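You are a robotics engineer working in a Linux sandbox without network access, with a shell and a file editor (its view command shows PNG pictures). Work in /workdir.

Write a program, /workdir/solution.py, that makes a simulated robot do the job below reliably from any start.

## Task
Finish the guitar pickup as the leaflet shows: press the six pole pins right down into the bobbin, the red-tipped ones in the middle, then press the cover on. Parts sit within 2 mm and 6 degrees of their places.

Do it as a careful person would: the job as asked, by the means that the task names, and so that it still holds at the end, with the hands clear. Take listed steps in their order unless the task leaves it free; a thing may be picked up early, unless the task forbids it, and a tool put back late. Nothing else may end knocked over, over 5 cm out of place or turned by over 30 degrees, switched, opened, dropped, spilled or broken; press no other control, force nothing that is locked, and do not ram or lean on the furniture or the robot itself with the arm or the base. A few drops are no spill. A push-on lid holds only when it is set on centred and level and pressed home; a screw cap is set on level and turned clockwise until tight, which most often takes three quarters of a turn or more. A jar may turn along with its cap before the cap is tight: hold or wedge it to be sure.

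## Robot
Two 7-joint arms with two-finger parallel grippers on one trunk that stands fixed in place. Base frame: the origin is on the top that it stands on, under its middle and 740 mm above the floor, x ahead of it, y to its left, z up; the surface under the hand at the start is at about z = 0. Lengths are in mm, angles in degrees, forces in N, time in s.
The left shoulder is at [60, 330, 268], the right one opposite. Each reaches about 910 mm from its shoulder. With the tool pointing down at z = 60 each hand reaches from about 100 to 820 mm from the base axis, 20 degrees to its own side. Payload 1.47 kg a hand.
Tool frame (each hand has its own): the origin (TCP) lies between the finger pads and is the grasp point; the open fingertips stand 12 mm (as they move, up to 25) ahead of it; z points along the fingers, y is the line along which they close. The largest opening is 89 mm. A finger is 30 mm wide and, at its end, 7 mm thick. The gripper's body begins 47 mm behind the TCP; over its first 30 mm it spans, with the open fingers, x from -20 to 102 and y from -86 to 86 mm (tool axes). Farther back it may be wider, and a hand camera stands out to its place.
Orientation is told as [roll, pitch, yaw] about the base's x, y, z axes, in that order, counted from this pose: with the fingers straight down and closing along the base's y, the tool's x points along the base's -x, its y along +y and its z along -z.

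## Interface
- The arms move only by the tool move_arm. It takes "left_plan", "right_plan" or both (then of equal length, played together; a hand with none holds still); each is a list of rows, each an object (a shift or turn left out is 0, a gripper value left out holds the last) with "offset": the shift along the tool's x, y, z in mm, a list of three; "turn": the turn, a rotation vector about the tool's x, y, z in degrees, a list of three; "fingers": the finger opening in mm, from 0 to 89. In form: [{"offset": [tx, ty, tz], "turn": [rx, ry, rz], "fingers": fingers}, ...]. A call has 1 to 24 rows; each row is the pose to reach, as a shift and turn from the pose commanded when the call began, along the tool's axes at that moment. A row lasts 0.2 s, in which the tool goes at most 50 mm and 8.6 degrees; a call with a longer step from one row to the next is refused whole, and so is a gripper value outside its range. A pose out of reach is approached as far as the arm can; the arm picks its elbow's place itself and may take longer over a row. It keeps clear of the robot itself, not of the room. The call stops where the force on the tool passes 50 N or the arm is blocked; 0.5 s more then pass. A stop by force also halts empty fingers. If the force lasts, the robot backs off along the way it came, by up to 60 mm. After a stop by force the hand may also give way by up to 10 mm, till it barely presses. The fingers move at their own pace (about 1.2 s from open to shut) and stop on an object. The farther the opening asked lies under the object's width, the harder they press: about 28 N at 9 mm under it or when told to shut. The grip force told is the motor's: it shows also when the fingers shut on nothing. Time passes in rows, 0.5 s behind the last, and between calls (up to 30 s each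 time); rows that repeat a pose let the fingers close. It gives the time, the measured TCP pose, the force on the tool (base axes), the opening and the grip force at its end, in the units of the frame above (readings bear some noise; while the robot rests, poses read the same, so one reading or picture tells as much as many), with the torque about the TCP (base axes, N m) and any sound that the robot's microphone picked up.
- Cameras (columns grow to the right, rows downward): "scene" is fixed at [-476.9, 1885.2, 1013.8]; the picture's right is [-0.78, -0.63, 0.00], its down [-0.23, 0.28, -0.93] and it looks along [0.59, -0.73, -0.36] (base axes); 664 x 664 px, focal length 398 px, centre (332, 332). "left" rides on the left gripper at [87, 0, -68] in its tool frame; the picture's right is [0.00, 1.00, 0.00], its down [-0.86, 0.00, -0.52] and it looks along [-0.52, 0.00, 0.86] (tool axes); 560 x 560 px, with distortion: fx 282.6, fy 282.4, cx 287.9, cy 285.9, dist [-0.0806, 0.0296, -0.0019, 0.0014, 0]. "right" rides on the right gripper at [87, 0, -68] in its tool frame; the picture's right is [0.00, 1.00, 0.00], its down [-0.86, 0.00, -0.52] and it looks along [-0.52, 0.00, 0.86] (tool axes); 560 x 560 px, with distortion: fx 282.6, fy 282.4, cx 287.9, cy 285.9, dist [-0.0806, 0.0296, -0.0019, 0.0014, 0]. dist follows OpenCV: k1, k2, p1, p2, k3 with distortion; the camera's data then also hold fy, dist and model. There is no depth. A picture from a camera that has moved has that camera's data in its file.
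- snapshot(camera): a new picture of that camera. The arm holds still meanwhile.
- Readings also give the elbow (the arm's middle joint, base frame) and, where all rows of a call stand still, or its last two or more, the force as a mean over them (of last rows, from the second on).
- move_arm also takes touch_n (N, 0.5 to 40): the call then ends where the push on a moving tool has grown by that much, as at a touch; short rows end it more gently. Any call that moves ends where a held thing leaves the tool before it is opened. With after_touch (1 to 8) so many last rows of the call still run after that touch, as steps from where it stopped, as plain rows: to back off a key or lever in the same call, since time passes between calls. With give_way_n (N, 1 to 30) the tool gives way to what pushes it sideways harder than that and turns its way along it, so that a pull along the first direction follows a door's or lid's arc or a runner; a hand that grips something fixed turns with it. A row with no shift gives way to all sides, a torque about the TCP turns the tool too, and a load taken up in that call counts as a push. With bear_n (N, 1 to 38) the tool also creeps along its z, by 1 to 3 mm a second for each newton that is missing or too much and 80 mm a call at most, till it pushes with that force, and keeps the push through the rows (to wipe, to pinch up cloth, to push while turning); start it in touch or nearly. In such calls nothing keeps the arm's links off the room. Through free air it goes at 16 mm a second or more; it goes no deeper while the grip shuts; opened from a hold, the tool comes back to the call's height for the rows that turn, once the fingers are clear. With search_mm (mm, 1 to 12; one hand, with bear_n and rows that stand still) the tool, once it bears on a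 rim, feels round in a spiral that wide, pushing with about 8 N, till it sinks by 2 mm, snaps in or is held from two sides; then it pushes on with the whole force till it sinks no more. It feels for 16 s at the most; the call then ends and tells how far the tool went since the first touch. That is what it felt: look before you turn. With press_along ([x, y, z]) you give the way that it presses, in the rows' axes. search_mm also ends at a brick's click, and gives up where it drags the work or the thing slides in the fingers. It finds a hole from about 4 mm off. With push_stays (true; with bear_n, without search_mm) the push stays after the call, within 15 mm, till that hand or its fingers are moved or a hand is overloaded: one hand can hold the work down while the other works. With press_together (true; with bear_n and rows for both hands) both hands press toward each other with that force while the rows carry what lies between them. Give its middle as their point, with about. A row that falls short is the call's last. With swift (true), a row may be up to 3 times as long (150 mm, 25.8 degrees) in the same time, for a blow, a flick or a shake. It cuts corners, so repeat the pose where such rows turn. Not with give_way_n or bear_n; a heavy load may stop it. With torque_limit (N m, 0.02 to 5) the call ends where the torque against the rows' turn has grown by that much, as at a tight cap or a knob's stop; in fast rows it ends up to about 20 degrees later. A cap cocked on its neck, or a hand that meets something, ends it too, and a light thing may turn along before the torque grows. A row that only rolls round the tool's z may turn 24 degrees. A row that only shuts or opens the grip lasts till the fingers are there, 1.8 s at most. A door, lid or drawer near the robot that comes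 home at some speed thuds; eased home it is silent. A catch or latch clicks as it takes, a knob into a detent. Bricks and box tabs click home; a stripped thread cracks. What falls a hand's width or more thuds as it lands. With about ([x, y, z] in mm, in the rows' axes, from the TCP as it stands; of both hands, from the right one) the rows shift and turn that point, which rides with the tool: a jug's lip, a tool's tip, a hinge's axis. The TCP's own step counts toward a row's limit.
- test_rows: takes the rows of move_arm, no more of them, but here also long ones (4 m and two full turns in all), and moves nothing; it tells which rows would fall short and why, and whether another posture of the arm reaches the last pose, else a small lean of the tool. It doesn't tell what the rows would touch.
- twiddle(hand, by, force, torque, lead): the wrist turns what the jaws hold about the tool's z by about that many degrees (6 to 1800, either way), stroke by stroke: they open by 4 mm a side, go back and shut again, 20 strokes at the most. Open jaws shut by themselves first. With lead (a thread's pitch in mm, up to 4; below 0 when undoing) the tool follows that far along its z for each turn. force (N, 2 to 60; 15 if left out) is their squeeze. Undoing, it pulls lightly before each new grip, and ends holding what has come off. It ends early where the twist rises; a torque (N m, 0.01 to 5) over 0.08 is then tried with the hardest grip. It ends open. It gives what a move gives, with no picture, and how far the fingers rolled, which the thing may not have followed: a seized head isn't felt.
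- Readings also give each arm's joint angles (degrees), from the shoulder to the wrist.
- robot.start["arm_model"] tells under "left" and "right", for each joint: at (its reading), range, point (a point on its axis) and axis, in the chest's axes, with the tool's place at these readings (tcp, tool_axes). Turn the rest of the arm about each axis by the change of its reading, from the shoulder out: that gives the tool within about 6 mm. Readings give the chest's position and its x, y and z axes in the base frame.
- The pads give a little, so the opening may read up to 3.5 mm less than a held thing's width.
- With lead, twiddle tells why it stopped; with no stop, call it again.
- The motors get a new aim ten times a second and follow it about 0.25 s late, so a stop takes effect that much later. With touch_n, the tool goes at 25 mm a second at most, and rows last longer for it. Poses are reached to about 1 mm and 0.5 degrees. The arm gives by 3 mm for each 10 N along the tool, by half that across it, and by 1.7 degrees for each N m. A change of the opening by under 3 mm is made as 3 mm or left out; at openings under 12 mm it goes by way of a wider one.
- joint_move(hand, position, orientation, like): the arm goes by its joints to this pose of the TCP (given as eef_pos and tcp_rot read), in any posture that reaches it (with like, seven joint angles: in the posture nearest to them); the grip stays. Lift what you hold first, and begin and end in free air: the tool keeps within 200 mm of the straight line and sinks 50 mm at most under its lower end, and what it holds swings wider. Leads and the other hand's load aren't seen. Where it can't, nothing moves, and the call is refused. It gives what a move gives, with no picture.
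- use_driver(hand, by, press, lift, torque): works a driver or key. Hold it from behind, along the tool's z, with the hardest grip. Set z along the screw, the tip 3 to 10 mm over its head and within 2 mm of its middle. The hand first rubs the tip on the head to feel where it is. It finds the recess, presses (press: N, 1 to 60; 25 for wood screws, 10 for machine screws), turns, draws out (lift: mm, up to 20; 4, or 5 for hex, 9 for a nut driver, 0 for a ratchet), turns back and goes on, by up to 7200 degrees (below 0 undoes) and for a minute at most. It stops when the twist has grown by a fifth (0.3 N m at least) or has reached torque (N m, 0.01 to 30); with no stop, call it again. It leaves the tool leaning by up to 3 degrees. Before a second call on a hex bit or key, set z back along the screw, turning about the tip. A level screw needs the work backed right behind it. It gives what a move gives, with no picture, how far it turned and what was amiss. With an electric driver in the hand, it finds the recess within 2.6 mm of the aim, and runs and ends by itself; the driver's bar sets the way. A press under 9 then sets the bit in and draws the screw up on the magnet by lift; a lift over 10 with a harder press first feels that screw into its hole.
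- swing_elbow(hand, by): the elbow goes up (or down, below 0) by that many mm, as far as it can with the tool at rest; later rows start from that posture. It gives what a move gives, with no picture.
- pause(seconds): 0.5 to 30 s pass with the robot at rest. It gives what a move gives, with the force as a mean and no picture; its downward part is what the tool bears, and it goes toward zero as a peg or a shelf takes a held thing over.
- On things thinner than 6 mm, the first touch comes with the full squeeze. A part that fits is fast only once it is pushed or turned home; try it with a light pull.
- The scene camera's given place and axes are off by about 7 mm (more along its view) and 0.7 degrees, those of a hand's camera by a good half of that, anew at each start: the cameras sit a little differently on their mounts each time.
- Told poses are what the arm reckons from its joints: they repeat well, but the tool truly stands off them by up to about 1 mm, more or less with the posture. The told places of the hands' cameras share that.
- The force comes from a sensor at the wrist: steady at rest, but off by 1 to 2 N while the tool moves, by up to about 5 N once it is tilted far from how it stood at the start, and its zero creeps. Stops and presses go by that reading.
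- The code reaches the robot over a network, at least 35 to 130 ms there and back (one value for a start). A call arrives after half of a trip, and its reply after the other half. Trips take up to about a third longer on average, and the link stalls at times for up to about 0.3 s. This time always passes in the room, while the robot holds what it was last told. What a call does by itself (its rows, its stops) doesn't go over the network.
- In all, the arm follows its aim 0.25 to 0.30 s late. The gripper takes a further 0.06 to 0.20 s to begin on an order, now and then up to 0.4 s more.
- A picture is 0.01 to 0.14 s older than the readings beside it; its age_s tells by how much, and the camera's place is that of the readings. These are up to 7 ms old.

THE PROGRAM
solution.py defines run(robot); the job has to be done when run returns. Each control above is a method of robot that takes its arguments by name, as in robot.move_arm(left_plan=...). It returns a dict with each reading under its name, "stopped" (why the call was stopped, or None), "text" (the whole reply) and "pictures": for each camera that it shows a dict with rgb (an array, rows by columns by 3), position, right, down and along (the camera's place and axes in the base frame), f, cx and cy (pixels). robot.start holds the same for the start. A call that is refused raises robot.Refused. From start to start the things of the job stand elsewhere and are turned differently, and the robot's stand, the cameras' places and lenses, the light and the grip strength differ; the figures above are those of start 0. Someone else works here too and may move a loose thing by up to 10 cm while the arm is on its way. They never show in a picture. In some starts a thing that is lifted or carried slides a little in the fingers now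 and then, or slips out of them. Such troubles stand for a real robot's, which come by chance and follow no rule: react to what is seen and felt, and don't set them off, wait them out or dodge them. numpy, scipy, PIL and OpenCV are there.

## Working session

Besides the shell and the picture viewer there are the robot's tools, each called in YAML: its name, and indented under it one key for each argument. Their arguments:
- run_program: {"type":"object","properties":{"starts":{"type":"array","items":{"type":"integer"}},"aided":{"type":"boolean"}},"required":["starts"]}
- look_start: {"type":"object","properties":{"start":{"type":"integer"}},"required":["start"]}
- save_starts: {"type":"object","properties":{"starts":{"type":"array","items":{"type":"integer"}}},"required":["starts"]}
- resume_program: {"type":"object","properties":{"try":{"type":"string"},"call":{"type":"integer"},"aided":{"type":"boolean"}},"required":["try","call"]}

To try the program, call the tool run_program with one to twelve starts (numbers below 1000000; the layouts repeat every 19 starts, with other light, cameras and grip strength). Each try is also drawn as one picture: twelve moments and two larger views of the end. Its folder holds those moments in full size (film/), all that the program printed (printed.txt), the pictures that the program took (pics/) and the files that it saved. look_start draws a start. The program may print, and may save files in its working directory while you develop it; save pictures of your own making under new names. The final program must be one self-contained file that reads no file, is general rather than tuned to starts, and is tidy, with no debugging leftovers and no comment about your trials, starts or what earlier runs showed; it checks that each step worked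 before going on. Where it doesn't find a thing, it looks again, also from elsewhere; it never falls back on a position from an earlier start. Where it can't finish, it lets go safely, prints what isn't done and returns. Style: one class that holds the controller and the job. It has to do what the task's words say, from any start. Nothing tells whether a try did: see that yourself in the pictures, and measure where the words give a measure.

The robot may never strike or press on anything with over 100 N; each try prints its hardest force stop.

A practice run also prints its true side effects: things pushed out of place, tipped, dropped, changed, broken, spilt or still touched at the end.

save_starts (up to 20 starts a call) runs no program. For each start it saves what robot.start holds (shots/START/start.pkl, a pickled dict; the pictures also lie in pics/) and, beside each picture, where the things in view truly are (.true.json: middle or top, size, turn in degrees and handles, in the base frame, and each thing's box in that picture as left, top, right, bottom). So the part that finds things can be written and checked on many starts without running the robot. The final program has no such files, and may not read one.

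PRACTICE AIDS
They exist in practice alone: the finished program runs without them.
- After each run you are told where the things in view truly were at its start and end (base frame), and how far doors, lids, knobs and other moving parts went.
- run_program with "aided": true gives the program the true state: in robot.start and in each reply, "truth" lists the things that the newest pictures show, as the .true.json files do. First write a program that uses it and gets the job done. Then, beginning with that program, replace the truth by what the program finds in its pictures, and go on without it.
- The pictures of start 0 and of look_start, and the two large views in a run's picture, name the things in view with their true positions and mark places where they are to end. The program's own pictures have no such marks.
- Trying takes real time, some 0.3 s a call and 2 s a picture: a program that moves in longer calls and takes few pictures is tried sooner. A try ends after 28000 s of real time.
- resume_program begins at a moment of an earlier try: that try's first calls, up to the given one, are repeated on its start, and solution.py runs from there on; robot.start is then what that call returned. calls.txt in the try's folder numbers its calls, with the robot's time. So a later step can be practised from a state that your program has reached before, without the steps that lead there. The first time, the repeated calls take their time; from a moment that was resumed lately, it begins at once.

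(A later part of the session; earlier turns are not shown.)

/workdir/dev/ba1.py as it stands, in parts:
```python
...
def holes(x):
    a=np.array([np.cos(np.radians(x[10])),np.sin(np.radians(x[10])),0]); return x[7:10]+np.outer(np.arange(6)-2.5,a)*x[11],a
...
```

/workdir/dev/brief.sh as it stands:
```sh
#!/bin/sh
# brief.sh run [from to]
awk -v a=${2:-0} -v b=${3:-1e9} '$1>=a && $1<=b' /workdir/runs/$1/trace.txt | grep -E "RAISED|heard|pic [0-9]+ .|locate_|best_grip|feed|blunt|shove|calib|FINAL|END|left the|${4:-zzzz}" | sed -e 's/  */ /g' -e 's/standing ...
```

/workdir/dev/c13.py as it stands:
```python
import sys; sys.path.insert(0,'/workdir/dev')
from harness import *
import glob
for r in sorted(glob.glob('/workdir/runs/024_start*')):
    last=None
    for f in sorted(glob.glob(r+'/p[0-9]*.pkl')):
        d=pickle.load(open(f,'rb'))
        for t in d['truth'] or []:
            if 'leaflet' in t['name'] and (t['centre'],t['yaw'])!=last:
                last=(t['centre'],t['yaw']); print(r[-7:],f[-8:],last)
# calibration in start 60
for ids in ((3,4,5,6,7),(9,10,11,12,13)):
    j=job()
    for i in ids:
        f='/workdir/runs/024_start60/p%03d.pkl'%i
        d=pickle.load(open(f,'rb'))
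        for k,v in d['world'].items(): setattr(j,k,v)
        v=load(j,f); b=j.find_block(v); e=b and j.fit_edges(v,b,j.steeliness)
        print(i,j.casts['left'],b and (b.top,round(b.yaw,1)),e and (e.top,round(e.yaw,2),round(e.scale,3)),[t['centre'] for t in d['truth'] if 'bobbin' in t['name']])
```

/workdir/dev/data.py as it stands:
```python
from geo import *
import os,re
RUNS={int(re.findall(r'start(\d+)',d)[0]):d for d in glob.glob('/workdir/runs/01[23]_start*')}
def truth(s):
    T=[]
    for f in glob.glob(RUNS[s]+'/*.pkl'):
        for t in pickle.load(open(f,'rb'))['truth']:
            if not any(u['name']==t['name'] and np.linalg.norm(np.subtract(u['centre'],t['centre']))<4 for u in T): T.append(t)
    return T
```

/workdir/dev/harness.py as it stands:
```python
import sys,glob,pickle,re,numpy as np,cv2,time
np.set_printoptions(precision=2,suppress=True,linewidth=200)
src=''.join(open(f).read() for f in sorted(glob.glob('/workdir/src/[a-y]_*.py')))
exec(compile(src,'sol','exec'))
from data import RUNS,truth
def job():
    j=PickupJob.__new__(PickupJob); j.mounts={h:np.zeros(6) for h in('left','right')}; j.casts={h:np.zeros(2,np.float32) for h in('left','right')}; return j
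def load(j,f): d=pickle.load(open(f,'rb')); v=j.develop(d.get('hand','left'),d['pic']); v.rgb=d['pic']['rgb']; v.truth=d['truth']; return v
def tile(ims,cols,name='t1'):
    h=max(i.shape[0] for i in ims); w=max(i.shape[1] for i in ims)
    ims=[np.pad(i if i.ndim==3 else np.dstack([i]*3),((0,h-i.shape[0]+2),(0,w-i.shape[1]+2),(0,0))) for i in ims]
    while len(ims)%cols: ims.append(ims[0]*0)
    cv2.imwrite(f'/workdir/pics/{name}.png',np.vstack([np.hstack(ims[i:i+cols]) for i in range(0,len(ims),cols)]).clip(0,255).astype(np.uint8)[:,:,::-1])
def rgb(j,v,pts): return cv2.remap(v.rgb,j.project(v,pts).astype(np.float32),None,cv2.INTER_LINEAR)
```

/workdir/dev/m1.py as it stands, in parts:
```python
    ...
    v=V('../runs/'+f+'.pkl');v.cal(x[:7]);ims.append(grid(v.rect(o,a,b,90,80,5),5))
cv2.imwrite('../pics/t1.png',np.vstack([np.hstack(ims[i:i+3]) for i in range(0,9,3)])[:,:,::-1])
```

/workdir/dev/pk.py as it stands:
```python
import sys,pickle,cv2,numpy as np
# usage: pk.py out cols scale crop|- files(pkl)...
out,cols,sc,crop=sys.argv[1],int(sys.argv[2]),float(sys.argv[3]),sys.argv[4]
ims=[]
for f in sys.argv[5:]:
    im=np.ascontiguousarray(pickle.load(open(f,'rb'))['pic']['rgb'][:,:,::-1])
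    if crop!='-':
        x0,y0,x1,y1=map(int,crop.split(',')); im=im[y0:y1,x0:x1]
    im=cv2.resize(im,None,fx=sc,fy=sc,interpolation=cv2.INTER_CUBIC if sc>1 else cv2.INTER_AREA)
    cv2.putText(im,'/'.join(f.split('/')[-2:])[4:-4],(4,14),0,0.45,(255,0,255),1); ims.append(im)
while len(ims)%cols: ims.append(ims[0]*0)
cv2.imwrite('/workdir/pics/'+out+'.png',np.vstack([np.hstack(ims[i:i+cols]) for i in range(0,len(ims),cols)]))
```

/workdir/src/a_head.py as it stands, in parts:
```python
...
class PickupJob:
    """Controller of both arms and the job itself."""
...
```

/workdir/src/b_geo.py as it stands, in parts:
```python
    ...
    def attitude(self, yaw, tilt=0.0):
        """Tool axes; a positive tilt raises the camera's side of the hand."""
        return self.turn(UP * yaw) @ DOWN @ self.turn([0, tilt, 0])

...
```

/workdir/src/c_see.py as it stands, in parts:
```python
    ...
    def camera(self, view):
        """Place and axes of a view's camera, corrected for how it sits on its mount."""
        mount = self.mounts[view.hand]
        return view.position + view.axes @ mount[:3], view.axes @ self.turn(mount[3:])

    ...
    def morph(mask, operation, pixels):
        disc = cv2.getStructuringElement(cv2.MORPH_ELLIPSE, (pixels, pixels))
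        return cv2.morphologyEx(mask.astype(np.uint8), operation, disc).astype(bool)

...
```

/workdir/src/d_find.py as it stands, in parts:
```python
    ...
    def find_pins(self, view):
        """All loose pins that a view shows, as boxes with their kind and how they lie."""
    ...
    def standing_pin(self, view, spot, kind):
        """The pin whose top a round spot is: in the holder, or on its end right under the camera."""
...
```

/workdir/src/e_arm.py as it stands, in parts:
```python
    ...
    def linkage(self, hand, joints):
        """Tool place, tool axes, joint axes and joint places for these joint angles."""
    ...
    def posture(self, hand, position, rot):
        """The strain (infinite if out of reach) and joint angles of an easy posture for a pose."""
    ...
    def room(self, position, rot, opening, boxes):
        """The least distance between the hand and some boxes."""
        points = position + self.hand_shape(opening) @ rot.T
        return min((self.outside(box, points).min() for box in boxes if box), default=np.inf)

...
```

run_program:
  starts: [79,80,84,87,92,94]
  aided: true

```text
start 79: the program ran to its end; ended at 465 s after 273 calls; force stops 0; side effects: none; picture: runs/026_start79/film.png
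truly, at the start (base frame, mm): clamped pickup bobbin middle [243.0, -65.0, 29.0], turned -95.0 degrees; plain pole pin middle [239.0, 90.0, 22.0], turned -95.0 degrees; plain pole pin middle [235.0, 42.0, 22.0], turned -95.0 degrees; red-tipped pole pin middle [237.0, 66.0, 23.0], turned -95.0 degrees; red-tipped pole pin middle [276.0, 22.0, 13.0], turned -107.0 degrees; plain pole pin middle [336.0, 51.0, 13.0], turned 176.0 degrees; plain pole pin middle [313.0, 44.0, 13.0], turned 138.0 degrees; cream pickup cover middle [183.0, -182.0, 17.0], turned -123.0 degrees; pickup leaflet middle [517.0, -200.0, 133.0], turned -99.0 degrees; pickup board middle [253.0, -65.0, 9.0], turned -95.0 degrees
truly, at the end (base frame, mm): clamped pickup bobbin middle [241.0, -77.0, 29.0], turned -95.0 degrees; plain pole pin middle [247.0, 37.0, 27.0], turned -81.0 degrees; plain pole pin middle [235.0, 42.0, 22.0], turned -95.0 degrees; red-tipped pole pin middle [240.0, -82.0, 42.0], turned -96.0 degrees; red-tipped pole pin middle [241.0, -72.0, 42.0], turned -22.0 degrees; plain pole pin middle [336.0, 51.0, 13.0], turned 176.0 degrees; plain pole pin middle [313.0, 44.0, 13.0], turned 138.0 degrees; cream pickup cover middle [183.0, -182.0, 17.0], turned -123.0 degrees; pickup board middle [253.0, -66.0, 9.0], turned -95.0 degrees; pickup leaflet middle [517.0, -200.0, 133.0], turned -99.0 degrees
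Looking again: the red pin left the fingers.
Looking again: the plain pin left the fingers.
Looking again: there is no room to take the plain pin.
Looking again: there is no room to take the plain pin.
Looking again: there is no room to take the plain pin.
Looking again: there is no room to take the plain pin.
Looking again: there is no room to take the plain pin.
Looking again: there is no room to take the plain pin.
Looking again: there is no room to take the plain pin.
Not done: 4 pins and the cover are not pressed home.

start 80: the program ran to its end; ended at 1077 s after 593 calls; force stops 0; side effects: none; picture: runs/026_start80/film.png
truly, at the start (base frame, mm): clamped pickup bobbin middle [245.0, -10.0, 29.0], turned -90.0 degrees; plain pole pin middle [186.0, 169.0, 13.0], turned -95.0 degrees; plain pole pin middle [221.0, 73.0, 13.0], turned -119.0 degrees; red-tipped pole pin middle [210.0, 161.0, 13.0], turned 74.0 degrees; red-tipped pole pin middle [261.0, 96.0, 23.0], turned -90.0 degrees; plain pole pin middle [303.0, 191.0, 3.0], turned -158.0 degrees; plain pole pin middle [300.0, 102.0, 13.0], turned -124.0 degrees; cream pickup cover middle [210.0, -121.0, 17.0], turned 6.0 degrees; pickup leaflet middle [517.0, -84.0, 133.0], turned -77.0 degrees; pickup board middle [255.0, -10.0, 9.0], turned -90.0 degrees
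truly, at the end (base frame, mm): clamped pickup bobbin middle [244.0, -24.0, 29.0], turned -90.0 degrees; plain pole pin middle [244.0, -39.0, 41.0], turned 155.0 degrees; plain pole pin middle [244.0, 2.0, 41.0], turned -116.0 degrees; red-tipped pole pin middle [244.0, -19.0, 42.0], turned -118.0 degrees; red-tipped pole pin middle [244.0, -29.0, 42.0], turned -90.0 degrees; plain pole pin middle [244.0, -50.0, 41.0], turned -108.0 degrees; plain pole pin middle [244.0, -8.0, 41.0], turned -109.0 degrees; cream pickup cover middle [244.0, -24.0, 41.0], turned 90.0 degrees; pickup board middle [255.0, -10.0, 9.0], turned -90.0 degrees; pickup leaflet middle [527.0, -612.0, 133.0], turned -52.0 degrees
Looking again: the plain pin left the fingers.

start 84: the program ran to its end; ended at 1093 s after 599 calls; force stops 0; side effects: none; picture: runs/026_start84/film.png
truly, at the start (base frame, mm): clamped pickup bobbin middle [245.0, -160.0, 29.0], turned -90.0 degrees; red-tipped pole pin middle [272.0, -77.0, 13.0], turned 9.0 degrees; plain pole pin middle [275.0, 14.0, 13.0], turned 35.0 degrees; cream pickup cover middle [287.0, -273.0, 17.0], turned 59.0 degrees; pickup leaflet middle [523.0, -212.0, 133.0], turned -73.0 degrees; pickup board middle [255.0, -160.0, 9.0], turned -90.0 degrees
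truly, at the end (base frame, mm): clamped pickup bobbin middle [246.0, -172.0, 29.0], turned -90.0 degrees; plain pole pin middle [246.0, -146.0, 41.0], turned -114.0 degrees; plain pole pin middle [246.0, -188.0, 41.0], turned -71.0 degrees; red-tipped pole pin middle [246.0, -167.0, 42.0], turned -87.0 degrees; red-tipped pole pin middle [246.0, -178.0, 42.0], turned -106.0 degrees; plain pole pin middle [246.0, -198.0, 41.0], turned -62.0 degrees; plain pole pin middle [246.0, -157.0, 41.0], turned -69.0 degrees; cream pickup cover middle [246.0, -172.0, 41.0], turned 90.0 degrees; pickup board middle [255.0, -160.0, 9.0], turned -90.0 degrees; pickup leaflet middle [523.0, -212.0, 133.0], turned -73.0 degrees
truly, parts that move: brown carton left bottom flap turns from 90 (shut) to 0 (open) degrees: -1.1 at the start, -1.1 to -1.1 on the way, -1.1 at the end; brown carton front bottom flap turns from 90 (shut) to 0 (open) degrees: 0.2 at the start, 0.2 to 0.2 on the way, 0.2 at the end; brown carton right bottom flap turns from 90 (shut) to 0 (open) degrees: 1 at the start, 1 to 1 on the way, 1 at the end
Looking again: the red pin left the fingers.
Looking again: the fingers didn't get the plain pin.
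Looking again: the fingers didn't get the plain pin.

start 87: the program ran to its end; ended at 792 s after 429 calls; force stops 0; side effects: none; picture: runs/026_start87/film.png
truly, at the start (base frame, mm): clamped pickup bobbin middle [249.0, -39.0, 29.0], turned -88.0 degrees; plain pole pin middle [229.0, 114.0, 22.0], turned -88.0 degrees; plain pole pin middle [230.0, 66.0, 22.0], turned -88.0 degrees; red-tipped pole pin middle [229.0, 90.0, 23.0], turned -88.0 degrees; red-tipped pole pin middle [258.0, 41.0, 13.0], turned -108.0 degrees; plain pole pin middle [263.0, 146.0, 13.0], turned -177.0 degrees; plain pole pin middle [261.0, 91.0, 22.0], turned -88.0 degrees; cream pickup cover middle [204.0, -208.0, 17.0], turned 11.0 degrees; pickup leaflet middle [530.0, 58.0, 133.0], turned -88.0 degrees; pickup board middle [259.0, -39.0, 9.0], turned -88.0 degrees
truly, at the end (base frame, mm): clamped pickup bobbin middle [250.0, -66.0, 29.0], turned -88.0 degrees; plain pole pin middle [250.0, -51.0, 41.0], turned 75.0 degrees; plain pole pin middle [249.0, -40.0, 41.0], turned -82.0 degrees; red-tipped pole pin middle [250.0, -61.0, 42.0], turned -88.0 degrees; red-tipped pole pin middle [250.0, -72.0, 42.0], turned -104.0 degrees; plain pole pin middle [251.0, -92.0, 41.0], turned -107.0 degrees; plain pole pin middle [251.0, -82.0, 41.0], turned -84.0 degrees; cream pickup cover middle [250.0, -66.0, 41.0], turned -88.0 degrees; pickup board middle [260.0, -39.0, 9.0], turned -88.0 degrees; pickup leaflet middle [530.0, 58.0, 133.0], turned -88.0 degrees
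Looking again: it found no way there; nothing moved.
Looking again: it found no way there; nothing moved.

start 92: the program ran to its end; ended at 955 s after 489 calls; force stops 0; side effects: none; picture: runs/026_start92/film.png
truly, at the start (base frame, mm): clamped pickup bobbin middle [245.0, -60.0, 29.0], turned -90.0 degrees; plain pole pin middle [229.0, 94.0, 22.0], turned -90.0 degrees; plain pole pin middle [206.0, 27.0, 13.0], turned -30.0 degrees; red-tipped pole pin middle [229.0, 70.0, 23.0], turned -90.0 degrees; red-tipped pole pin middle [256.0, 22.0, 13.0], turned -144.0 degrees; plain pole pin middle [250.0, 139.0, 3.0], turned 94.0 degrees; plain pole pin middle [261.0, 70.0, 22.0], turned -90.0 degrees; cream pickup cover middle [314.0, -207.0, 17.0], turned 70.0 degrees; pickup leaflet middle [508.0, -65.0, 133.0], turned -101.0 degrees; pickup board middle [255.0, -60.0, 9.0], turned -90.0 degrees
truly, at the end (base frame, mm): clamped pickup bobbin middle [245.0, -72.0, 29.0], turned -90.0 degrees; plain pole pin middle [245.0, -56.0, 41.0], turned -90.0 degrees; plain pole pin middle [245.0, -98.0, 41.0], turned -138.0 degrees; red-tipped pole pin middle [245.0, -67.0, 42.0], turned -91.0 degrees; red-tipped pole pin middle [245.0, -77.0, 42.0], turned -85.0 degrees; plain pole pin middle [245.0, -46.0, 41.0], turned 72.0 degrees; plain pole pin middle [245.0, -88.0, 41.0], turned -91.0 degrees; cream pickup cover middle [245.0, -72.0, 41.0], turned 90.0 degrees; pickup board middle [255.0, -60.0, 9.0], turned -90.0 degrees; pickup leaflet middle [508.0, -65.0, 133.0], turned -101.0 degrees

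start 94: the program ran to its end; ended at 926 s after 493 calls; force stops 0; side effects: none; picture: runs/026_start94/film.png
truly, at the start (base frame, mm): clamped pickup bobbin middle [256.0, -210.0, 29.0], turned -110.0 degrees; plain pole pin middle [229.0, -53.0, 22.0], turned -91.0 degrees; plain pole pin middle [228.0, -101.0, 22.0], turned -91.0 degrees; red-tipped pole pin middle [229.0, -77.0, 23.0], turned -91.0 degrees; red-tipped pole pin middle [338.0, -134.0, 13.0], turned -110.0 degrees; plain pole pin middle [272.0, -11.0, 3.0], turned 69.0 degrees; plain pole pin middle [301.0, -80.0, 13.0], turned 121.0 degrees; cream pickup cover middle [249.0, -407.0, 14.0], turned -146.0 degrees; pickup leaflet middle [520.0, -311.0, 133.0], turned -96.0 degrees; pickup board middle [253.0, -207.0, 9.0], turned -91.0 degrees
truly, at the end (base frame, mm): clamped pickup bobbin middle [256.0, -210.0, 29.0], turned -110.0 degrees; plain pole pin middle [251.0, -225.0, 41.0], turned -110.0 degrees; plain pole pin middle [262.0, -196.0, 41.0], turned -111.0 degrees; red-tipped pole pin middle [255.0, -215.0, 42.0], turned -110.0 degrees; red-tipped pole pin middle [258.0, -205.0, 42.0], turned -132.0 degrees; plain pole pin middle [265.0, -186.0, 41.0], turned 170.0 degrees; plain pole pin middle [247.0, -235.0, 41.0], turned -129.0 degrees; cream pickup cover middle [256.0, -210.0, 41.0], turned 70.0 degrees; pickup board middle [253.0, -207.0, 9.0], turned -91.0 degrees; pickup leaflet middle [520.0, -311.0, 133.0], turned -96.0 degrees
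```

```bash
cd /workdir; sed -i 's/024_start\*/026_start*/' dev/c13.py; python dev/c13.py 2>&1 | grep ^start; dev/brief.sh 026_start79 100 330 "take|lay_down" | grep -v "best_grip.*None" | head -60
```

```text
start79 p001.pkl ([517.0, -200.0, 133.0], -99.0)
start80 p001.pkl ([517.0, -84.0, 133.0], -77.0)
start80 p022.pkl ([527.0, -612.0, 133.0], -52.0)
start84 p001.pkl ([523.0, -212.0, 133.0], -73.0)
start87 p001.pkl ([530.0, 58.0, 133.0], -88.0)
start92 p001.pkl ([508.0, -65.0, 133.0], -101.0)
start94 p001.pkl ([520.0, -311.0, 133.0], -96.0)
 122.4 pic 16 clamp[241, -77, 29] y-95 t0; red-t[240, -82, 42] y-96 t0;
 122.4 shove_block (left, <top=[274.8 22.7 16. ] yaw=162.09 kind=red  pointed=True>) -> True
 124.8 locate_pin (red) -> (<top=[274. 22.7 16. ] yaw=163.65 kind=red  pointed=True>, (<top=[311.8 45.8 16. ] yaw=48.33 kind=plain  pointed=False>, <top=[234.1 43.5 30. ]
 124.8 best_grip (left, , 1.00) -> <position=[273.9 10.7 35.3] opening=26.92 cost=1.88 width=19.00 skew=16 room=4.59 aside=[-0. -1. -0.]>
 145.7 take (left, <position=[273.9 10.7 35.3] opening=26.92 cost=1.88 width=19.00 skew=16 room=4.59 aside=[-0. -1. -0.]>, <top=[274. 22.7 16. ] yaw=163.65 kind=red  poin
 164.4 lay_down () -> None
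 170.8 pic 18 red-t[345, 340, 3] y152 t90;
 170.8 locate_pin (red) -> (<top=[344.6 341.3 6. ] yaw=63.49 kind=red  pointed=True>, (), left)
 170.8 best_grip (left, , 5.00) -> <position=[354.1 360.4 24.3] opening=14 cost=0.00 width=6.00 room=213.67 aside=[ 0.2 0.3 -0. ]>
 189.0 take (left, <position=[354.1 360.4 24.3] opening=14 cost=0.00 width=6.00 room=213.67 aside=[ 0.2 0.3 -0. ]>, <top=[344.6 341.3 6. ] yaw=63.49 kind=red  pointed=Tru
 195.4 swing l [298.6, 319.2, 298.8] [0.0, -21.1, 80.3] F [-0.1, 0.2, 0.1] op 0.0 stopped: the held thing left the tool ['heard: thud']
 195.4 lay_down RAISED the red pin left the fingers
 195.4 fit_pin RAISED the red pin left the fingers
 198.2 pic 19 red-t[315, 391, 3] y159 t90;
 217.2 locate_pin (red) -> (<top=[314.3 390.8 6. ] yaw=-111.91 kind=red  pointed=True>, (), left)
 217.2 best_grip (left, , 1.00) -> <position=[314.3 390.8 25.6] opening=13.00 cost=0.04 width=6.00 skew=0 room=232.51 aside=[0.4 0.9 0. ]>
 236.2 take (left, <position=[314.3 390.8 25.6] opening=13.00 cost=0.04 width=6.00 skew=0 room=232.51 aside=[0.4 0.9 0. ]>, <top=[314.3 390.8 6. ] yaw=-111.91 kind=red  p
 255.6 lay_down () -> None
 260.2 locate_pin (red) -> (<top=[345.5 341.3 6. ] yaw=81.63 kind=red  pointed=True>, (), left)
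 260.2 best_grip (left, , 5.00) -> <position=[348.6 362.4 24.3] opening=14 cost=0.07 width=6.00 room=214.27 aside=[ 0.1 0.4 -0. ]>
 277.1 take (left, <position=[348.6 362.4 24.3] opening=14 cost=0.07 width=6.00 room=214.27 aside=[ 0.1 0.4 -0. ]>, <top=[345.5 341.3 6. ] yaw=81.63 kind=red  pointed=Tru
 297.7 lay_down (-22.00) -> None
 302.9 pic 26 red-t[345, 337, 10] y67 t0;
 302.9 locate_pin (red) -> (<top=[343.4 337.2 19. ] yaw=85.12 kind=red standing=True>, (), left)
 302.9 best_grip (left, , , 0.00) -> <position=[343.4 337.2 37.3] opening=14 cost=0.02 width=6.00 room=150.38 aside=[ 1. -0.1 0. ]>
 318.5 take (left, <position=[343.4 337.2 37.3] opening=14 cost=0.02 width=6.00 room=150.38 aside=[ 1. -0.1 0. ]>, <top=[343.4 337.2 19. ] yaw=85.12 kind=red standing=Tru
 322.3 pic 27 red-t[247, -4, 129] y-24 t8;
```

View /workdir/runs/026_start80/film.png

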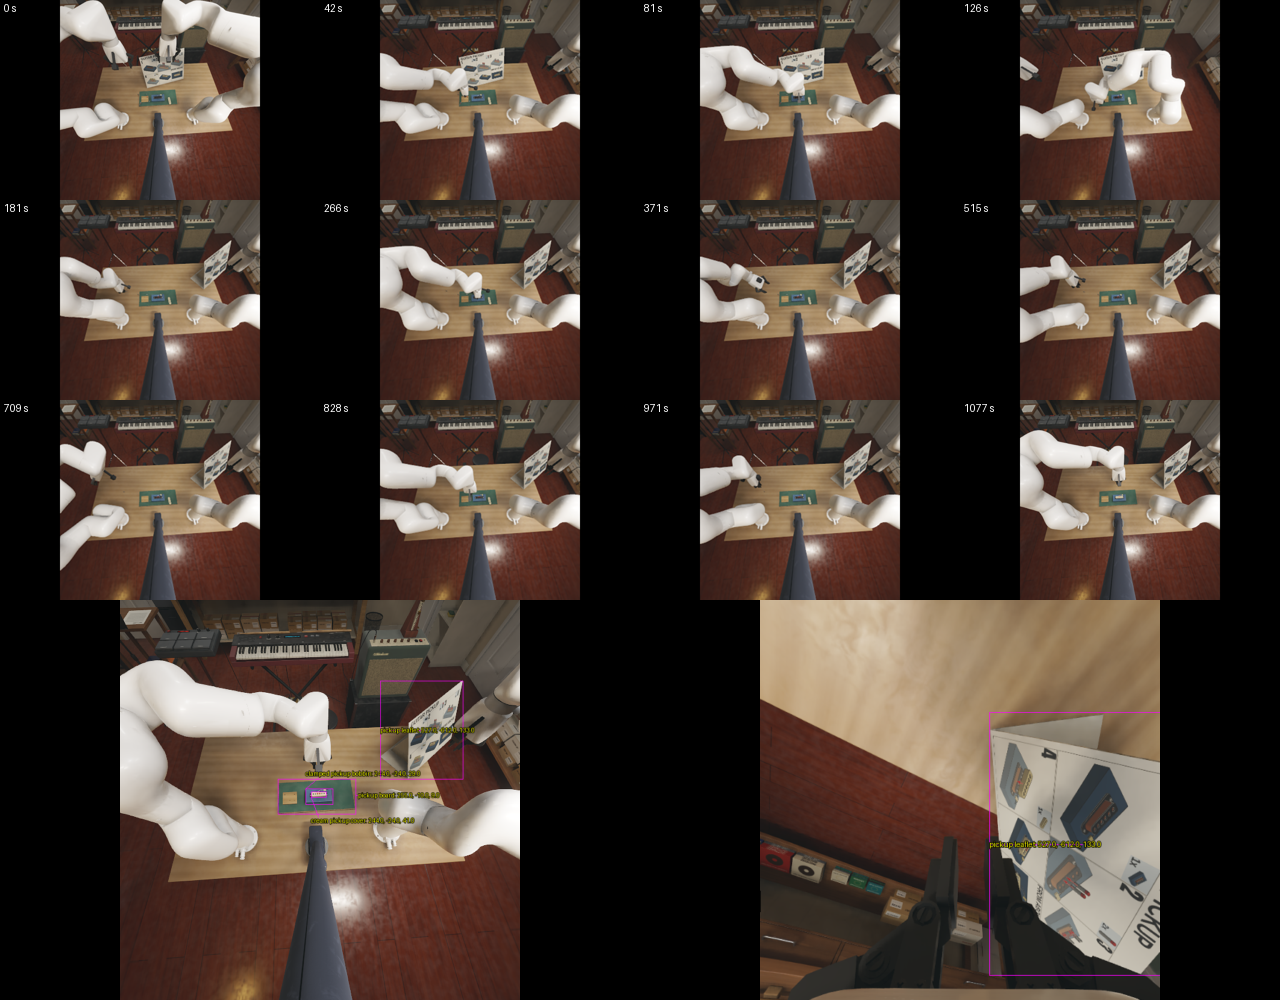

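```bash
cd /workdir; awk '$1>100 && $1<180' runs/026_start80/trace.txt | grep -E "swing|pic" | cut -c1-150; echo; awk '$1>60' runs/024_start59/trace.txt | grep -E "swing r|pic 2[01]" | cut -c1-150 | tail -9; grep -B3 -A1 RAISED runs/026_start87/trace.txt | cut -c1-170
```

```text
 103.2     swing r [244.4, 68.9, 183.5] [0.0, 6.1, 90.2] F [0.2, -0.1, -0.2] op 88.8  
 103.2 pic 17
 105.5     swing r [173.4, -10.1, 145.8] [-0.1, 12.0, -179.9] F [0.1, 0.0, 0.0] op 88.8  
 105.5 pic 18
 107.6     swing r [190.6, -64.1, 210.2] [0.2, 8.1, -135.0] F [0.0, -0.1, 0.3] op 88.8  
 107.6 pic 19
 109.8     swing r [244.5, -82.2, 176.6] [0.1, 10.8, -89.9] F [0.0, 0.0, 0.1] op 88.8  
 109.8 pic 20
 114.0     swing r [289.4, 164.6, 109.3] [-0.3, 7.9, 0.2] F [0.4, 0.0, 0.1] op 88.8  
 114.0 pic 21
 120.1     swing r [198.1, 163.5, 134.1] [0.0, 0.0, -17.4] F [-0.3, 0.0, -0.3] op 88.8  
 137.8     swing r [347.1, 301.4, 133.8] [-0.1, 0.3, -99.8] F [0.2, 0.0, -0.3] op 6.5  
 154.2     swing r [299.5, -540.0, 299.7] [-0.1, -0.1, -60.0] F [0.1, -0.1, 0.0] op 16.1  
 155.7     swing l [358.2, 360.1, 90.2] [0.1, 8.0, 80.1] F [-0.2, 0.5, 0.1] op 0.0  
 155.7 pic 22 plain[350, 318, 3] y169 t90; red-t[345, 291, 3] y-10 t90; leaf[527, -612, 133] y-52 t0;
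 160.6     swing l [343.7, 291.1, 134.3] [-0.1, -0.1, 78.6] F [-0.1, -0.3, 0.2] op 0.0  
 174.4     swing l [345.5, 340.5, 134.1] [0.1, -0.1, 80.1] F [-0.6, 0.4, 0.3] op 6.5  

 163.1 pic 20 red-t[344, 339, 3] y-10 t90;
 193.3 pic 21 red-t[255, -119, 125] y115 t30; leaf[522, -151, 133] y-86 t0;
 239.2     swing r [301.7, 148.6, 116.9] [-0.3, 7.8, 0.0] F [-1.1, 0.5, -0.7] op 14.8  
 247.2     swing r [231.0, 152.7, 134.2] [0.1, 0.0, 90.0] F [-0.2, 0.4, -0.8] op 14.8  
 262.7     swing r [231.6, 153.1, 300.6] [-0.2, -0.1, 90.0] F [-0.4, 0.9, -0.8] op 6.2  
 262.7     swing r [231.6, 153.1, 300.6] [-0.2, -0.1, 90.0] F [-0.4, 0.9, -0.8] op 6.2  
 267.6     swing r [341.5, 315.8, 132.5] [0.4, 68.0, -99.6] F [0.6, 0.3, -0.9] op 6.2  
 285.5     swing r [300.6, 315.0, 300.0] [1.0, 68.0, -99.0] F [0.5, 0.3, -0.9] op 14.8  
 289.0     swing r [300.3, -540.1, 299.9] [0.1, -0.1, -59.9] F [0.0, 0.4, -0.6] op 14.8  
 705.3     swing l [288.6, -208.5, 300.5] [-0.1, 7.9, 0.1] F [0.2, 0.3, -0.1] op 0.0  
 706.6     swing l [204.7, -208.3, 300.0] [-0.2, 0.0, 11.4] F [0.4, 0.7, 0.0] op 0.0  
 706.6     swing l [204.7, -208.3, 300.0] [-0.2, 0.0, 11.4] F [0.4, 0.7, 0.0] op 0.0  
 706.6 take RAISED it found no way there; nothing moved
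 706.6 fit_cover RAISED it found no way there; nothing moved
 709.1     swing l [321.5, -90.1, 293.6] [-0.1, 8.0, -0.1] F [0.3, 0.4, 0.1] op 0.0  
--
 720.5     swing l [289.1, -209.1, 300.1] [0.1, 7.9, -0.1] F [0.2, 0.2, 0.2] op 0.0  
 721.8     swing l [206.0, -208.4, 299.5] [-0.1, -0.2, 11.5] F [0.0, 0.5, 0.2] op 0.0  
 721.8     swing l [206.0, -208.4, 299.5] [-0.1, -0.2, 11.5] F [0.0, 0.5, 0.2] op 0.0  
 721.8 take RAISED it found no way there; nothing moved
 721.8 fit_cover RAISED it found no way there; nothing moved
 723.5     swing l [321.9, -89.1, 293.3] [-0.1, 8.0, 0.2] F [0.4, 0.5, 0.0] op 0.0  
```

```bash
cd /workdir; awk '$1>186 && $1<197' runs/026_start79/trace.txt | cut -c1-150; echo; awk '$1>345 && $1<400' runs/026_start79/trace.txt | cut -c1-190 | grep -v "^ *[0-9.]* *swing.*[0-9]  $" | head -40; grep -h -B4 "held thing left" runs/026_start8[04]/trace.txt | cut -c1-150
```

```text
 186.3     mv14 touc=2.0 l [354.6, 360.4, 23.4] [-0.4, 68.0, 63.0] F [-0.3, 0.4, 1.0] op 14.5 row 13: TOUCH 
 186.3 feel (left, [354.1 360.4  21.3]) -> 2.09
 188.2     mv1 fing=0.0 l [354.6, 360.4, 23.5] [-0.5, 68.0, 63.0] F [-0.5, 0.2, 0.9] op 6.0  
 189.0     mv1 l [354.6, 360.4, 23.5] [-0.5, 68.0, 63.0] F [-0.5, 0.1, 1.0] op 6.0  
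 189.0 take (left, <position=[354.1 360.4  24.3] opening=14 cost=0.00 width=6.00 room=213.67 aside=[ 0.2  0.3 -0. ]>, <top=[344.6 341.3   6. ] yaw=63.
 191.1     mv7 l [353.9, 360.2, 133.6] [-0.5, 68.0, 63.0] F [-0.8, 0.4, 0.1] op 6.0  
 192.5     swing l [299.5, 360.7, 300.5] [-0.7, 68.0, 62.8] F [-0.6, 0.1, 0.5] op 6.0  
 195.4     swing l [298.6, 319.2, 298.8] [0.0, -21.1, 80.3] F [-0.1, 0.2, 0.1] op 0.0 stopped: the held thing left the tool ['heard: thud']
 195.4 lay_down RAISED the red pin left the fingers
 195.4 fit_pin RAISED the red pin left the fingers

 348.3     mv19 touc=2.0 l [240.8, -68.7, 80.7] [-0.1, -0.1, -5.4] F [-0.6, 0.5, 1.0] op 0.0 row 14: TOUCH 
 348.3 feel (left, [240.7 -68.1  72.3]) -> 8.40
 352.2     mv16 bear=22 give=1 l [241.0, -68.4, 74.1] [-1.3, -0.1, -5.4] F [-1.2, 2.0, 22.2] op 0.0  ['heard: snap']
 354.0     mv6 bear=1 give=1 l [239.3, -64.0, 74.8] [-0.4, 0.4, -5.3] F [1.3, -0.5, 2.9] op 0.0  
 355.4     mv4 l [238.1, -64.0, 134.5] [-0.3, 0.5, -5.4] F [-0.1, 0.4, 0.4] op 0.0  
 355.4 press (red pin, [240.7 -68.1  75.3], R) -> None
 355.4 fit_pin (3, red) -> None
 357.5 pic 29
 360.6 pic 30
 360.6 locate_pin (plain) -> (<top=[238.5  91.3  30. ] yaw=85.28 kind=plain standing=True>, (<top=[234.5  43.3  30. ] yaw=85.28 kind=plain standing=True>, <top=[312.6  45.2  16. ] yaw=48.23 
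 360.6 best_grip (left, , , 0.00) -> <position=[238.5  91.3  48.3] opening=14 cost=0.00 width=6.00 room=6.00 aside=[-0.1 -1.   0. ]>
 362.3     mv2 l [315.9, 90.1, 136.2] [-0.1, 7.9, 0.2] F [-0.5, 0.2, 0.3] op 0.0  
 367.2     mv1 fing=14.0 l [238.6, 91.6, 133.7] [0.0, 0.1, 85.4] F [-0.3, 0.5, 0.2] op 14.0  
 368.2     mv2 l [238.0, 91.5, 102.9] [0.0, 0.1, 85.4] F [-0.4, 0.4, 0.2] op 14.0  
 370.9     mv10 touc=6 l [238.6, 91.2, 59.1] [0.1, 0.0, 84.9] F [-0.4, 0.4, 0.3] op 14.0  
 373.7     mv11 touc=2.0 l [238.9, 90.9, 48.2] [0.0, 0.0, 84.9] F [-0.1, 0.7, 0.4] op 14.0  
 373.7 feel (left, [238.5  91.3  48.3]) -> None
 374.9     mv1 fing=0.0 l [238.9, 91.0, 48.1] [0.0, 0.0, 84.8] F [-0.2, 0.7, 0.5] op 6.4  
 375.8     mv1 l [238.9, 91.0, 48.1] [0.0, 0.0, 84.8] F [0.0, 0.6, 0.5] op 6.4  
 375.8 take (left, <position=[238.5  91.3  48.3] opening=14 cost=0.00 width=6.00 room=6.00 aside=[-0.1 -1.   0. ]>, <top=[238.5  91.3  30. ] yaw=85.28 kind=plain standing=True>, plain pin) -
 377.6     mv6 l [239.2, 90.3, 135.2] [0.1, 0.0, 84.8] F [0.0, 0.3, 0.3] op 6.4  
 379.0     swing l [247.8, 1.8, 156.0] [0.1, 7.2, 84.9] F [-0.1, 0.4, 0.5] op 0.0 stopped: the held thing left the tool 
 379.0 measure_block RAISED the plain pin left the fingers
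 379.0 fit_pin RAISED the plain pin left the fingers
 381.5 pic 31 plain[247, 37, 27] y-81 t0;
 383.7 pic 32
 383.7 find_leaflet (<hand=left position=[200.5 -65.8 384.3]>) -> <top=[ 516.9 -233.8  137.1]>
 386.0 pic 33
 386.0 measure_block () -> <hand=left position=[241.5 -75.4 235.8]> <top=[240.3 -75.8  32. ] yaw=85.02> [-1.36, -1.31, 0.7, 0.79, -0.89, -0.75]
 386.0 survey () -> None
 389.1 pic 34
 391.1     mv2 l [251.9, 167.8, 136.7] [0.0, 7.9, 79.8] F [-0.2, 0.6, 0.2] op 0.0  
 393.4 pic 35
 396.5 pic 36
 396.5 locate_pin (plain) -> (<top=[234.6  43.6  30. ] yaw=85.18 kind=plain standing=True>, (<top=[246.5  38.4  35. ] yaw=85.18 kind=plain standing=True>, <top=[312.9  45.8  16. ] yaw=46.05 
 396.5 best_grip (left, , , 0.00) -> None
 396.5 take RAISED there is no room to take the plain pin
 396.5 fit_pin RAISED there is no room to take the plain pin
 398.1     mv2 l [312.4, 43.0, 136.8] [-0.1, 8.1, 0.2] F [-0.4, 0.5, 0.4] op 0.0  
 399.7 pic 37
```

```bash
cd /workdir; grep "find_leaflet" runs/026_start80/trace.txt | cut -c1-150; grep -h -B5 "RAISED.*left the" runs/026_start8[04]/trace.txt | cut -c1-150 | grep -v "fit_pin"; grep -B6 "take RAISED" runs/026_start84/trace.txt | cut -c1-150; cat > dev/c16.py <<'E'
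import sys; sys.path.insert(0,'/workdir/dev')
from harness import *
class R: pass
r=R(); r.start=pickle.load(open('/workdir/shots/4/start.pkl','rb')); j=PickupJob(r)
d=pickle.load(open('/workdir/runs/026_start80/p021.pkl','rb'))
for k,v in d['world'].items(): setattr(j,k,v)
print(j.leaflet)
_,a=j.posture('right',np.array([347.1,301.4,133.8]),j.attitude(-100)); _,b=j.posture('right',np.array([300,-540,300.]),j.attitude(-60))
print(a,b)
for s in np.linspace(0,1,11):
    p,R_=j.linkage('right',a+(b-a)*s)[:2]; print(p.round(),round(j.room(p,R_,30,[j.leaflet])))
for s in np.linspace(0,1,11):
    p=np.array([347.1,301.4,133.8])*(1-s)+s*np.array([300,-540,300.]); print(p.round(),round(j.room(p,j.attitude(-100+40*s),30,[j.leaflet])))
E
python dev/c16.py
```

```text
   9.3 find_leaflet (<hand=left position=[200.2 -13.2 379.5]>) -> <top=[504.5 -93.8 137.1]>
 871.4 find_leaflet (<hand=left position=[196.1 -12.8 378. ]>) -> None
 856.3     mv1 l [219.7, 66.1, 34.4] [-0.1, 0.0, -99.0] F [-0.1, 0.5, 1.2] op 17.5  
 856.3 take (left, <position=[219.7  66.5  35.4] opening=24.97 cost=2.04 width=17.00 skew=24 room=3.83 aside=[-0.2 -1.  -0. ]>, <top=[220.6  72.4  16.
 858.1     mv6 l [219.5, 66.9, 134.5] [0.0, 0.0, -99.0] F [-0.4, 0.2, 0.0] op 17.5  
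 861.9     swing l [338.4, 341.2, 133.9] [0.0, 0.0, 170.2] F [-0.3, 0.2, 0.3] op 17.5  
 864.3     mv4 l [338.9, 341.4, 56.6] [0.2, 0.1, 169.7] F [-0.3, 0.0, 0.3] op 7.9  
 864.3 lay_down RAISED the plain pin left the fingers
--
 295.3 feel (left, [350.5 357.5  21.3]) -> 2.19
 296.7     mv1 fing=0.0 l [350.7, 357.1, 23.5] [-0.3, 68.1, 79.8] F [0.4, -0.1, 0.3] op 6.5  
 297.5     mv1 l [350.6, 357.1, 23.5] [-0.3, 68.1, 79.8] F [0.3, -0.1, 0.4] op 6.5  
 297.5 take (left, <position=[350.5 357.5  24.3] opening=14 cost=0.00 width=6.00 room=inf aside=[-0.1 -0.4  0. ]>, <top=[346.8 336.5   6. ] yaw=80.08 
 300.8     mv7 l [350.7, 357.2, 132.3] [-0.3, 68.1, 79.8] F [0.4, -0.2, 0.0] op 0.0  
 300.8 lay_down RAISED the red pin left the fingers
 762.4     mv13 touc=6 l [270.6, 27.0, 46.3] [0.0, 0.0, 106.9] F [0.1, -0.3, 0.3] op 12.7  
 765.3     mv13 touc=2.0 l [270.8, 27.4, 35.0] [0.0, 0.0, 106.9] F [0.0, -0.4, 0.8] op 12.7 row 12: TOUCH 
 765.3 feel (left, [270.6  27.2  32.6]) -> 2.40
 766.5     mv1 fing=0.0 l [270.8, 27.4, 35.0] [0.0, 0.0, 106.9] F [0.0, -0.4, 0.3] op 0.0  
 767.3     mv1 l [270.8, 27.4, 35.0] [0.0, 0.0, 106.9] F [0.0, -0.5, 0.4] op 0.0  
 768.5     mv1 fing=13.0 l [270.8, 27.4, 35.0] [0.0, 0.0, 106.9] F [0.0, -0.4, 0.3] op 12.7  
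 768.5 take RAISED the fingers didn't get the plain pin
--
 789.3     mv10 touc=6 l [260.9, -5.1, 58.7] [0.0, 0.1, -0.4] F [0.0, -0.4, 0.3] op 12.7  
 791.9     mv10 touc=2.0 l [261.8, -5.2, 48.8] [0.0, 0.0, -0.4] F [-0.1, -0.6, 0.5] op 12.7  
 791.9 feel (left, [261.5  -5.5  48.3]) -> None
 793.1     mv1 fing=0.0 l [261.8, -5.2, 48.7] [0.0, 0.0, -0.4] F [-0.2, -0.6, 0.6] op 0.0  
 793.9     mv1 l [261.8, -5.2, 48.8] [0.0, 0.0, -0.4] F [0.0, -0.4, 0.4] op 0.0  
 795.1     mv1 fing=14.0 l [261.8, -5.2, 48.7] [0.0, 0.0, -0.4] F [-0.1, -0.6, 0.4] op 13.9  
 795.1 take RAISED the fingers didn't get the plain pin
namespace(top=array([504.53, -93.82, 137.15]), axes=array([[ 0.22,  0.5 , -0.84],
       [-0.97,  0.11, -0.19],
       [ 0.  ,  0.86,  0.52]]), size=array([442.39, 340.  , 150.  ]))
[ 65.57  53.62   0.    52.22   0.    74.16 -14.43] [ -23.3   -32.66  -13.84  133.9    -7.58   78.1  -153.44]
[347. 301. 134.] 148
[442. 222. 175.] 55
[516. 124. 214.] -36
[564.  14. 247.] -43
[ 586. -100.  275.] -23
[ 581. -212.  297.] 8
[ 551. -314.  312.] 60
[ 502. -400.  320.] 109
[ 439. -468.  320.] 179
[ 370. -514.  313.] 255
[ 300. -540.  300.] 321
[347. 301. 134.] 148
[342. 217. 150.] 83
[338. 133. 167.] 66
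[333.  49. 184.] 81
[328. -35. 200.] 109
[ 324. -119.  217.] 143
[ 319. -203.  234.] 176
[ 314. -288.  250.] 204
[ 309. -372.  267.] 232
[ 305. -456.  283.] 272
[ 300. -540.  300.] 321
```

```bash
cd /workdir; awk '$1>108 && $1<123' runs/026_start79/trace.txt | grep -v best_grip | cut -c1-170; grep -h "shove_block" runs/026_start*/trace.txt | cut -c1-120;  awk '$1>745 && $1<790' runs/026_start84/trace.txt | grep -E "pic|locate|best" | cut -c1-250
```

```text
 110.5     mv3 l [352.1, 21.8, 136.2] [-0.3, 8.0, -0.2] F [-0.2, 0.6, 0.2] op 0.0  
 111.7     swing l [248.1, 12.9, 134.6] [0.1, -0.1, -4.8] F [0.2, 0.4, 0.3] op 0.0  
 112.7     mv2 l [247.8, 11.9, 102.1] [0.1, 0.1, -4.8] F [0.1, 0.5, 0.0] op 0.0  
 115.7     mv12 touc=6 l [248.7, 12.8, 50.8] [0.1, 0.0, -4.8] F [0.1, 0.3, 0.2] op 0.0  
 118.2     mv9 touc=20 l [246.7, -5.4, 50.7] [0.5, 0.1, -4.9] F [0.9, 9.8, 2.8] op 0.0  
 119.2     mv2 l [246.1, -5.0, 51.6] [-0.1, -0.1, -5.1] F [-0.1, 1.2, -0.4] op 0.0  
 121.1     mv6 l [246.7, -5.7, 134.6] [-0.2, -0.2, -5.1] F [0.1, 0.5, 0.1] op 0.0  
 122.4     swing l [320.8, -63.3, 155.9] [0.1, 8.0, 0.0] F [0.0, 0.4, 0.1] op 0.0  
 122.4 pic 16 clamp[241, -77, 29] y-95 t0; red-t[240, -82, 42] y-96 t0;
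 122.4 measure_block () -> <hand=left position=[244.1 -62.5 235.7]> <top=[240. -76.  32.] yaw=85.01> [-1.31, -1.3, 0.64, -1.19, -1.02, -0.87]
 122.4 shove_block (left, <top=[274.8  22.7  16. ] yaw=162.09 kind=red standing=False pointed=True>) -> True
 122.4 shove_block (left, <top=[274.8  22.7  16. ] yaw=162.09 kind=red standing=False pointed=True>) -> True
 829.3 shove_block (left, <top=[220.4  72.3  16. ] yaw=148.18 kind=plain standing=False pointed=False>) -> True
 232.5 shove_block (left, <top=[271.7 -78.9  16. ] yaw=-102.79 kind=red standing=False pointed=True>) -> True
 130.4 shove_block (left, <top=[258.   40.3  16. ] yaw=160.73 kind=red standing=False pointed=True>) -> True
 131.1 shove_block (left, <top=[254.8  20.9  16. ] yaw=-53.63 kind=red standing=False pointed=True>) -> True
 747.0 pic 47 plain[246, -146, 41] y-114 t0;
 749.7 pic 48
 749.7 locate_pin (plain) -> (<top=[275.1  12.8  16. ] yaw=107.11 kind=plain standing=False pointed=False>, (<top=[261.7  -5.   30. ] yaw=89.94 kind=plain standing=True>), left)
 749.7 best_grip (left, , 5.00) -> None
 749.7 best_grip (left, , 1.00) -> <position=[270.6  27.2  35.6] opening=13.00 cost=0.60 width=6.00 skew=0 room=5.10 aside=[-0.3  1.  -0. ]>
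 773.2 pic 49 plain[330, -21, 13] y-163 t90;
 776.1 pic 50
 778.6 pic 51
 781.1 pic 52
 781.1 locate_pin (plain) -> (<top=[261.5  -5.5  30. ] yaw=90.00 kind=plain standing=True>, (<top=[329.5 -23.   16. ] yaw=106.32 kind=plain standing=False pointed=False>), left)
 781.1 best_grip (left, , , 0.00) -> <position=[261.5  -5.5  48.3] opening=14 cost=0.05 width=6.00 room=6.00 aside=[-1.  0.  0.]>
```

```bash
cd /workdir; python dev/pk.py out 3 2.2 190,70,390,260 runs/026_start84/p048.pkl runs/026_start84/p052.pkl runs/026_start79/p036.pkl
```

```text
(no output)
```

View /workdir/pics/out.png

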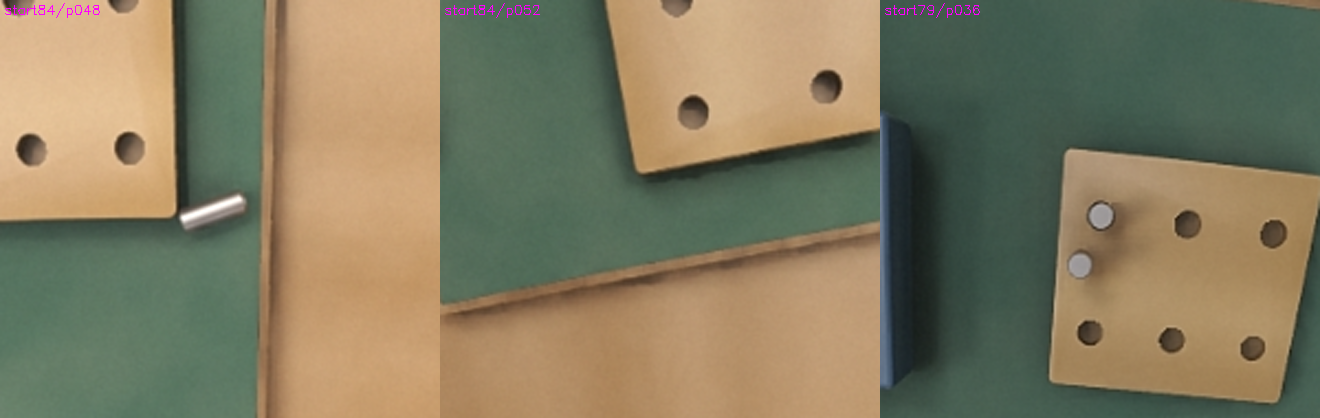

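```bash
cd /workdir; cat > dev/c17.py <<'E'
import sys; sys.path.insert(0,'/workdir/dev')
from harness import *
rows=[]
orig=PickupJob.read_pin
def spy(self,view,sheet,part,lw):
    points, tints = sheet.points[part], np.c_[sheet.red[part], sheet.blue[part]]
    middle=points.mean(0); along, across = np.linalg.svd(points - middle, full_matrices=False)[2][:2]
    ends = np.percentile((points - middle) @ along, [1, 99]); length, width = np.ptp(ends) + 0.5, np.std((points - middle) @ across) * 12 ** 0.5
    if length<12 and lw<width<9 and (tints@[1,0.45]>0.19).sum()<=14:
        p=self.standing_pin(view,middle,'plain')
        if p:
            ring=self.morph(part, cv2.MORPH_DILATE, 25)
            shade = np.median(sheet.light[ring]) - np.median(sheet.light[part])
            real=any('plain' in t['name'] and t['tilt']<20 and np.linalg.norm(np.subtract(t['centre'],p.top)[:2])<5 for t in view.truth)
            rows.append((real,shade,*np.median(tints,0),np.median(sheet.red[ring])-np.median(sheet.red[part]),np.median(sheet.blue[part])-np.median(sheet.blue[ring]),self.camera(view)[0][2],np.linalg.norm((self.camera(view)[0]-p.top)[:2]),int(f.split('start')[1].split('/')[0]),int(f[-7:-4])))
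    return None
PickupJob.read_pin=spy
for f in sorted(glob.glob('/workdir/runs/02[0-6]_start*/p[0-9]*.pkl')):
    d=pickle.load(open(f,'rb'))
    if not d.get('truth') or not d.get('world') or not d['world'].get('holder') or not d['world']['mounts'][d['hand']].any(): continue
    pos=np.array(d['pic']['position'])
    if np.linalg.norm((pos-d['world']['holder'].top)[:2])>110 or pos[2]>310 or pos[2]<150: continue
    j=job()
    for k,v in d['world'].items(): setattr(j,k,v)
    j.find_pins(load(j,f))
rows=np.array(rows); np.save('dev/holes.npy',rows)
for real in (1,0):
    r=rows[rows[:,0]==real]; print(real,len(r)); print(np.percentile(r[:,1:6],[0,2,25,50,75,98,100],axis=0))
import matplotlib; matplotlib.use('Agg'); import matplotlib.pyplot as P
fig,a=P.subplots(1,3,figsize=(14,4.5))
for ax,(u,v) in zip(a,((1,2),(1,4),(2,3))): ax.scatter(rows[:,u],rows[:,v],c=rows[:,0],s=8,cmap='coolwarm'); ax.set_xlabel(u); ax.set_ylabel(v)
P.savefig('pics/t1.png')
E
time python dev/c17.py
```

```text
1 173
[[-0.52  0.01 -0.17  0.1   0.25]
 [-0.4   0.03 -0.16  0.1   0.25]
 [-0.27  0.04 -0.12  0.12  0.3 ]
 [-0.21  0.05 -0.09  0.13  0.34]
 [-0.14  0.06 -0.08  0.15  0.36]
 [ 0.01  0.09 -0.04  0.18  0.42]
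 [ 0.05  0.09 -0.03  0.18  0.43]]
0 50
[[ 0.45  0.13 -0.42 -0.01  0.06]
 [ 0.47  0.14 -0.41 -0.01  0.07]
 [ 0.58  0.16 -0.37  0.01  0.12]
 [ 0.61  0.18 -0.35  0.01  0.13]
 [ 0.66  0.19 -0.31  0.03  0.14]
 [ 0.78  0.21 -0.26  0.05  0.16]
 [ 0.79  0.21 -0.25  0.06  0.17]]Traceback (most recent call last):
  File "/workdir/dev/c17.py", line 29, in <module>
    import matplotlib; matplotlib.use('Agg'); import matplotlib.pyplot as P
    ^^^^^^^^^^^^^^^^^
ModuleNotFoundError: No module named 'matplotlib'

real	1m30.912s
user	1m13.585s
sys	0m19.385s
```

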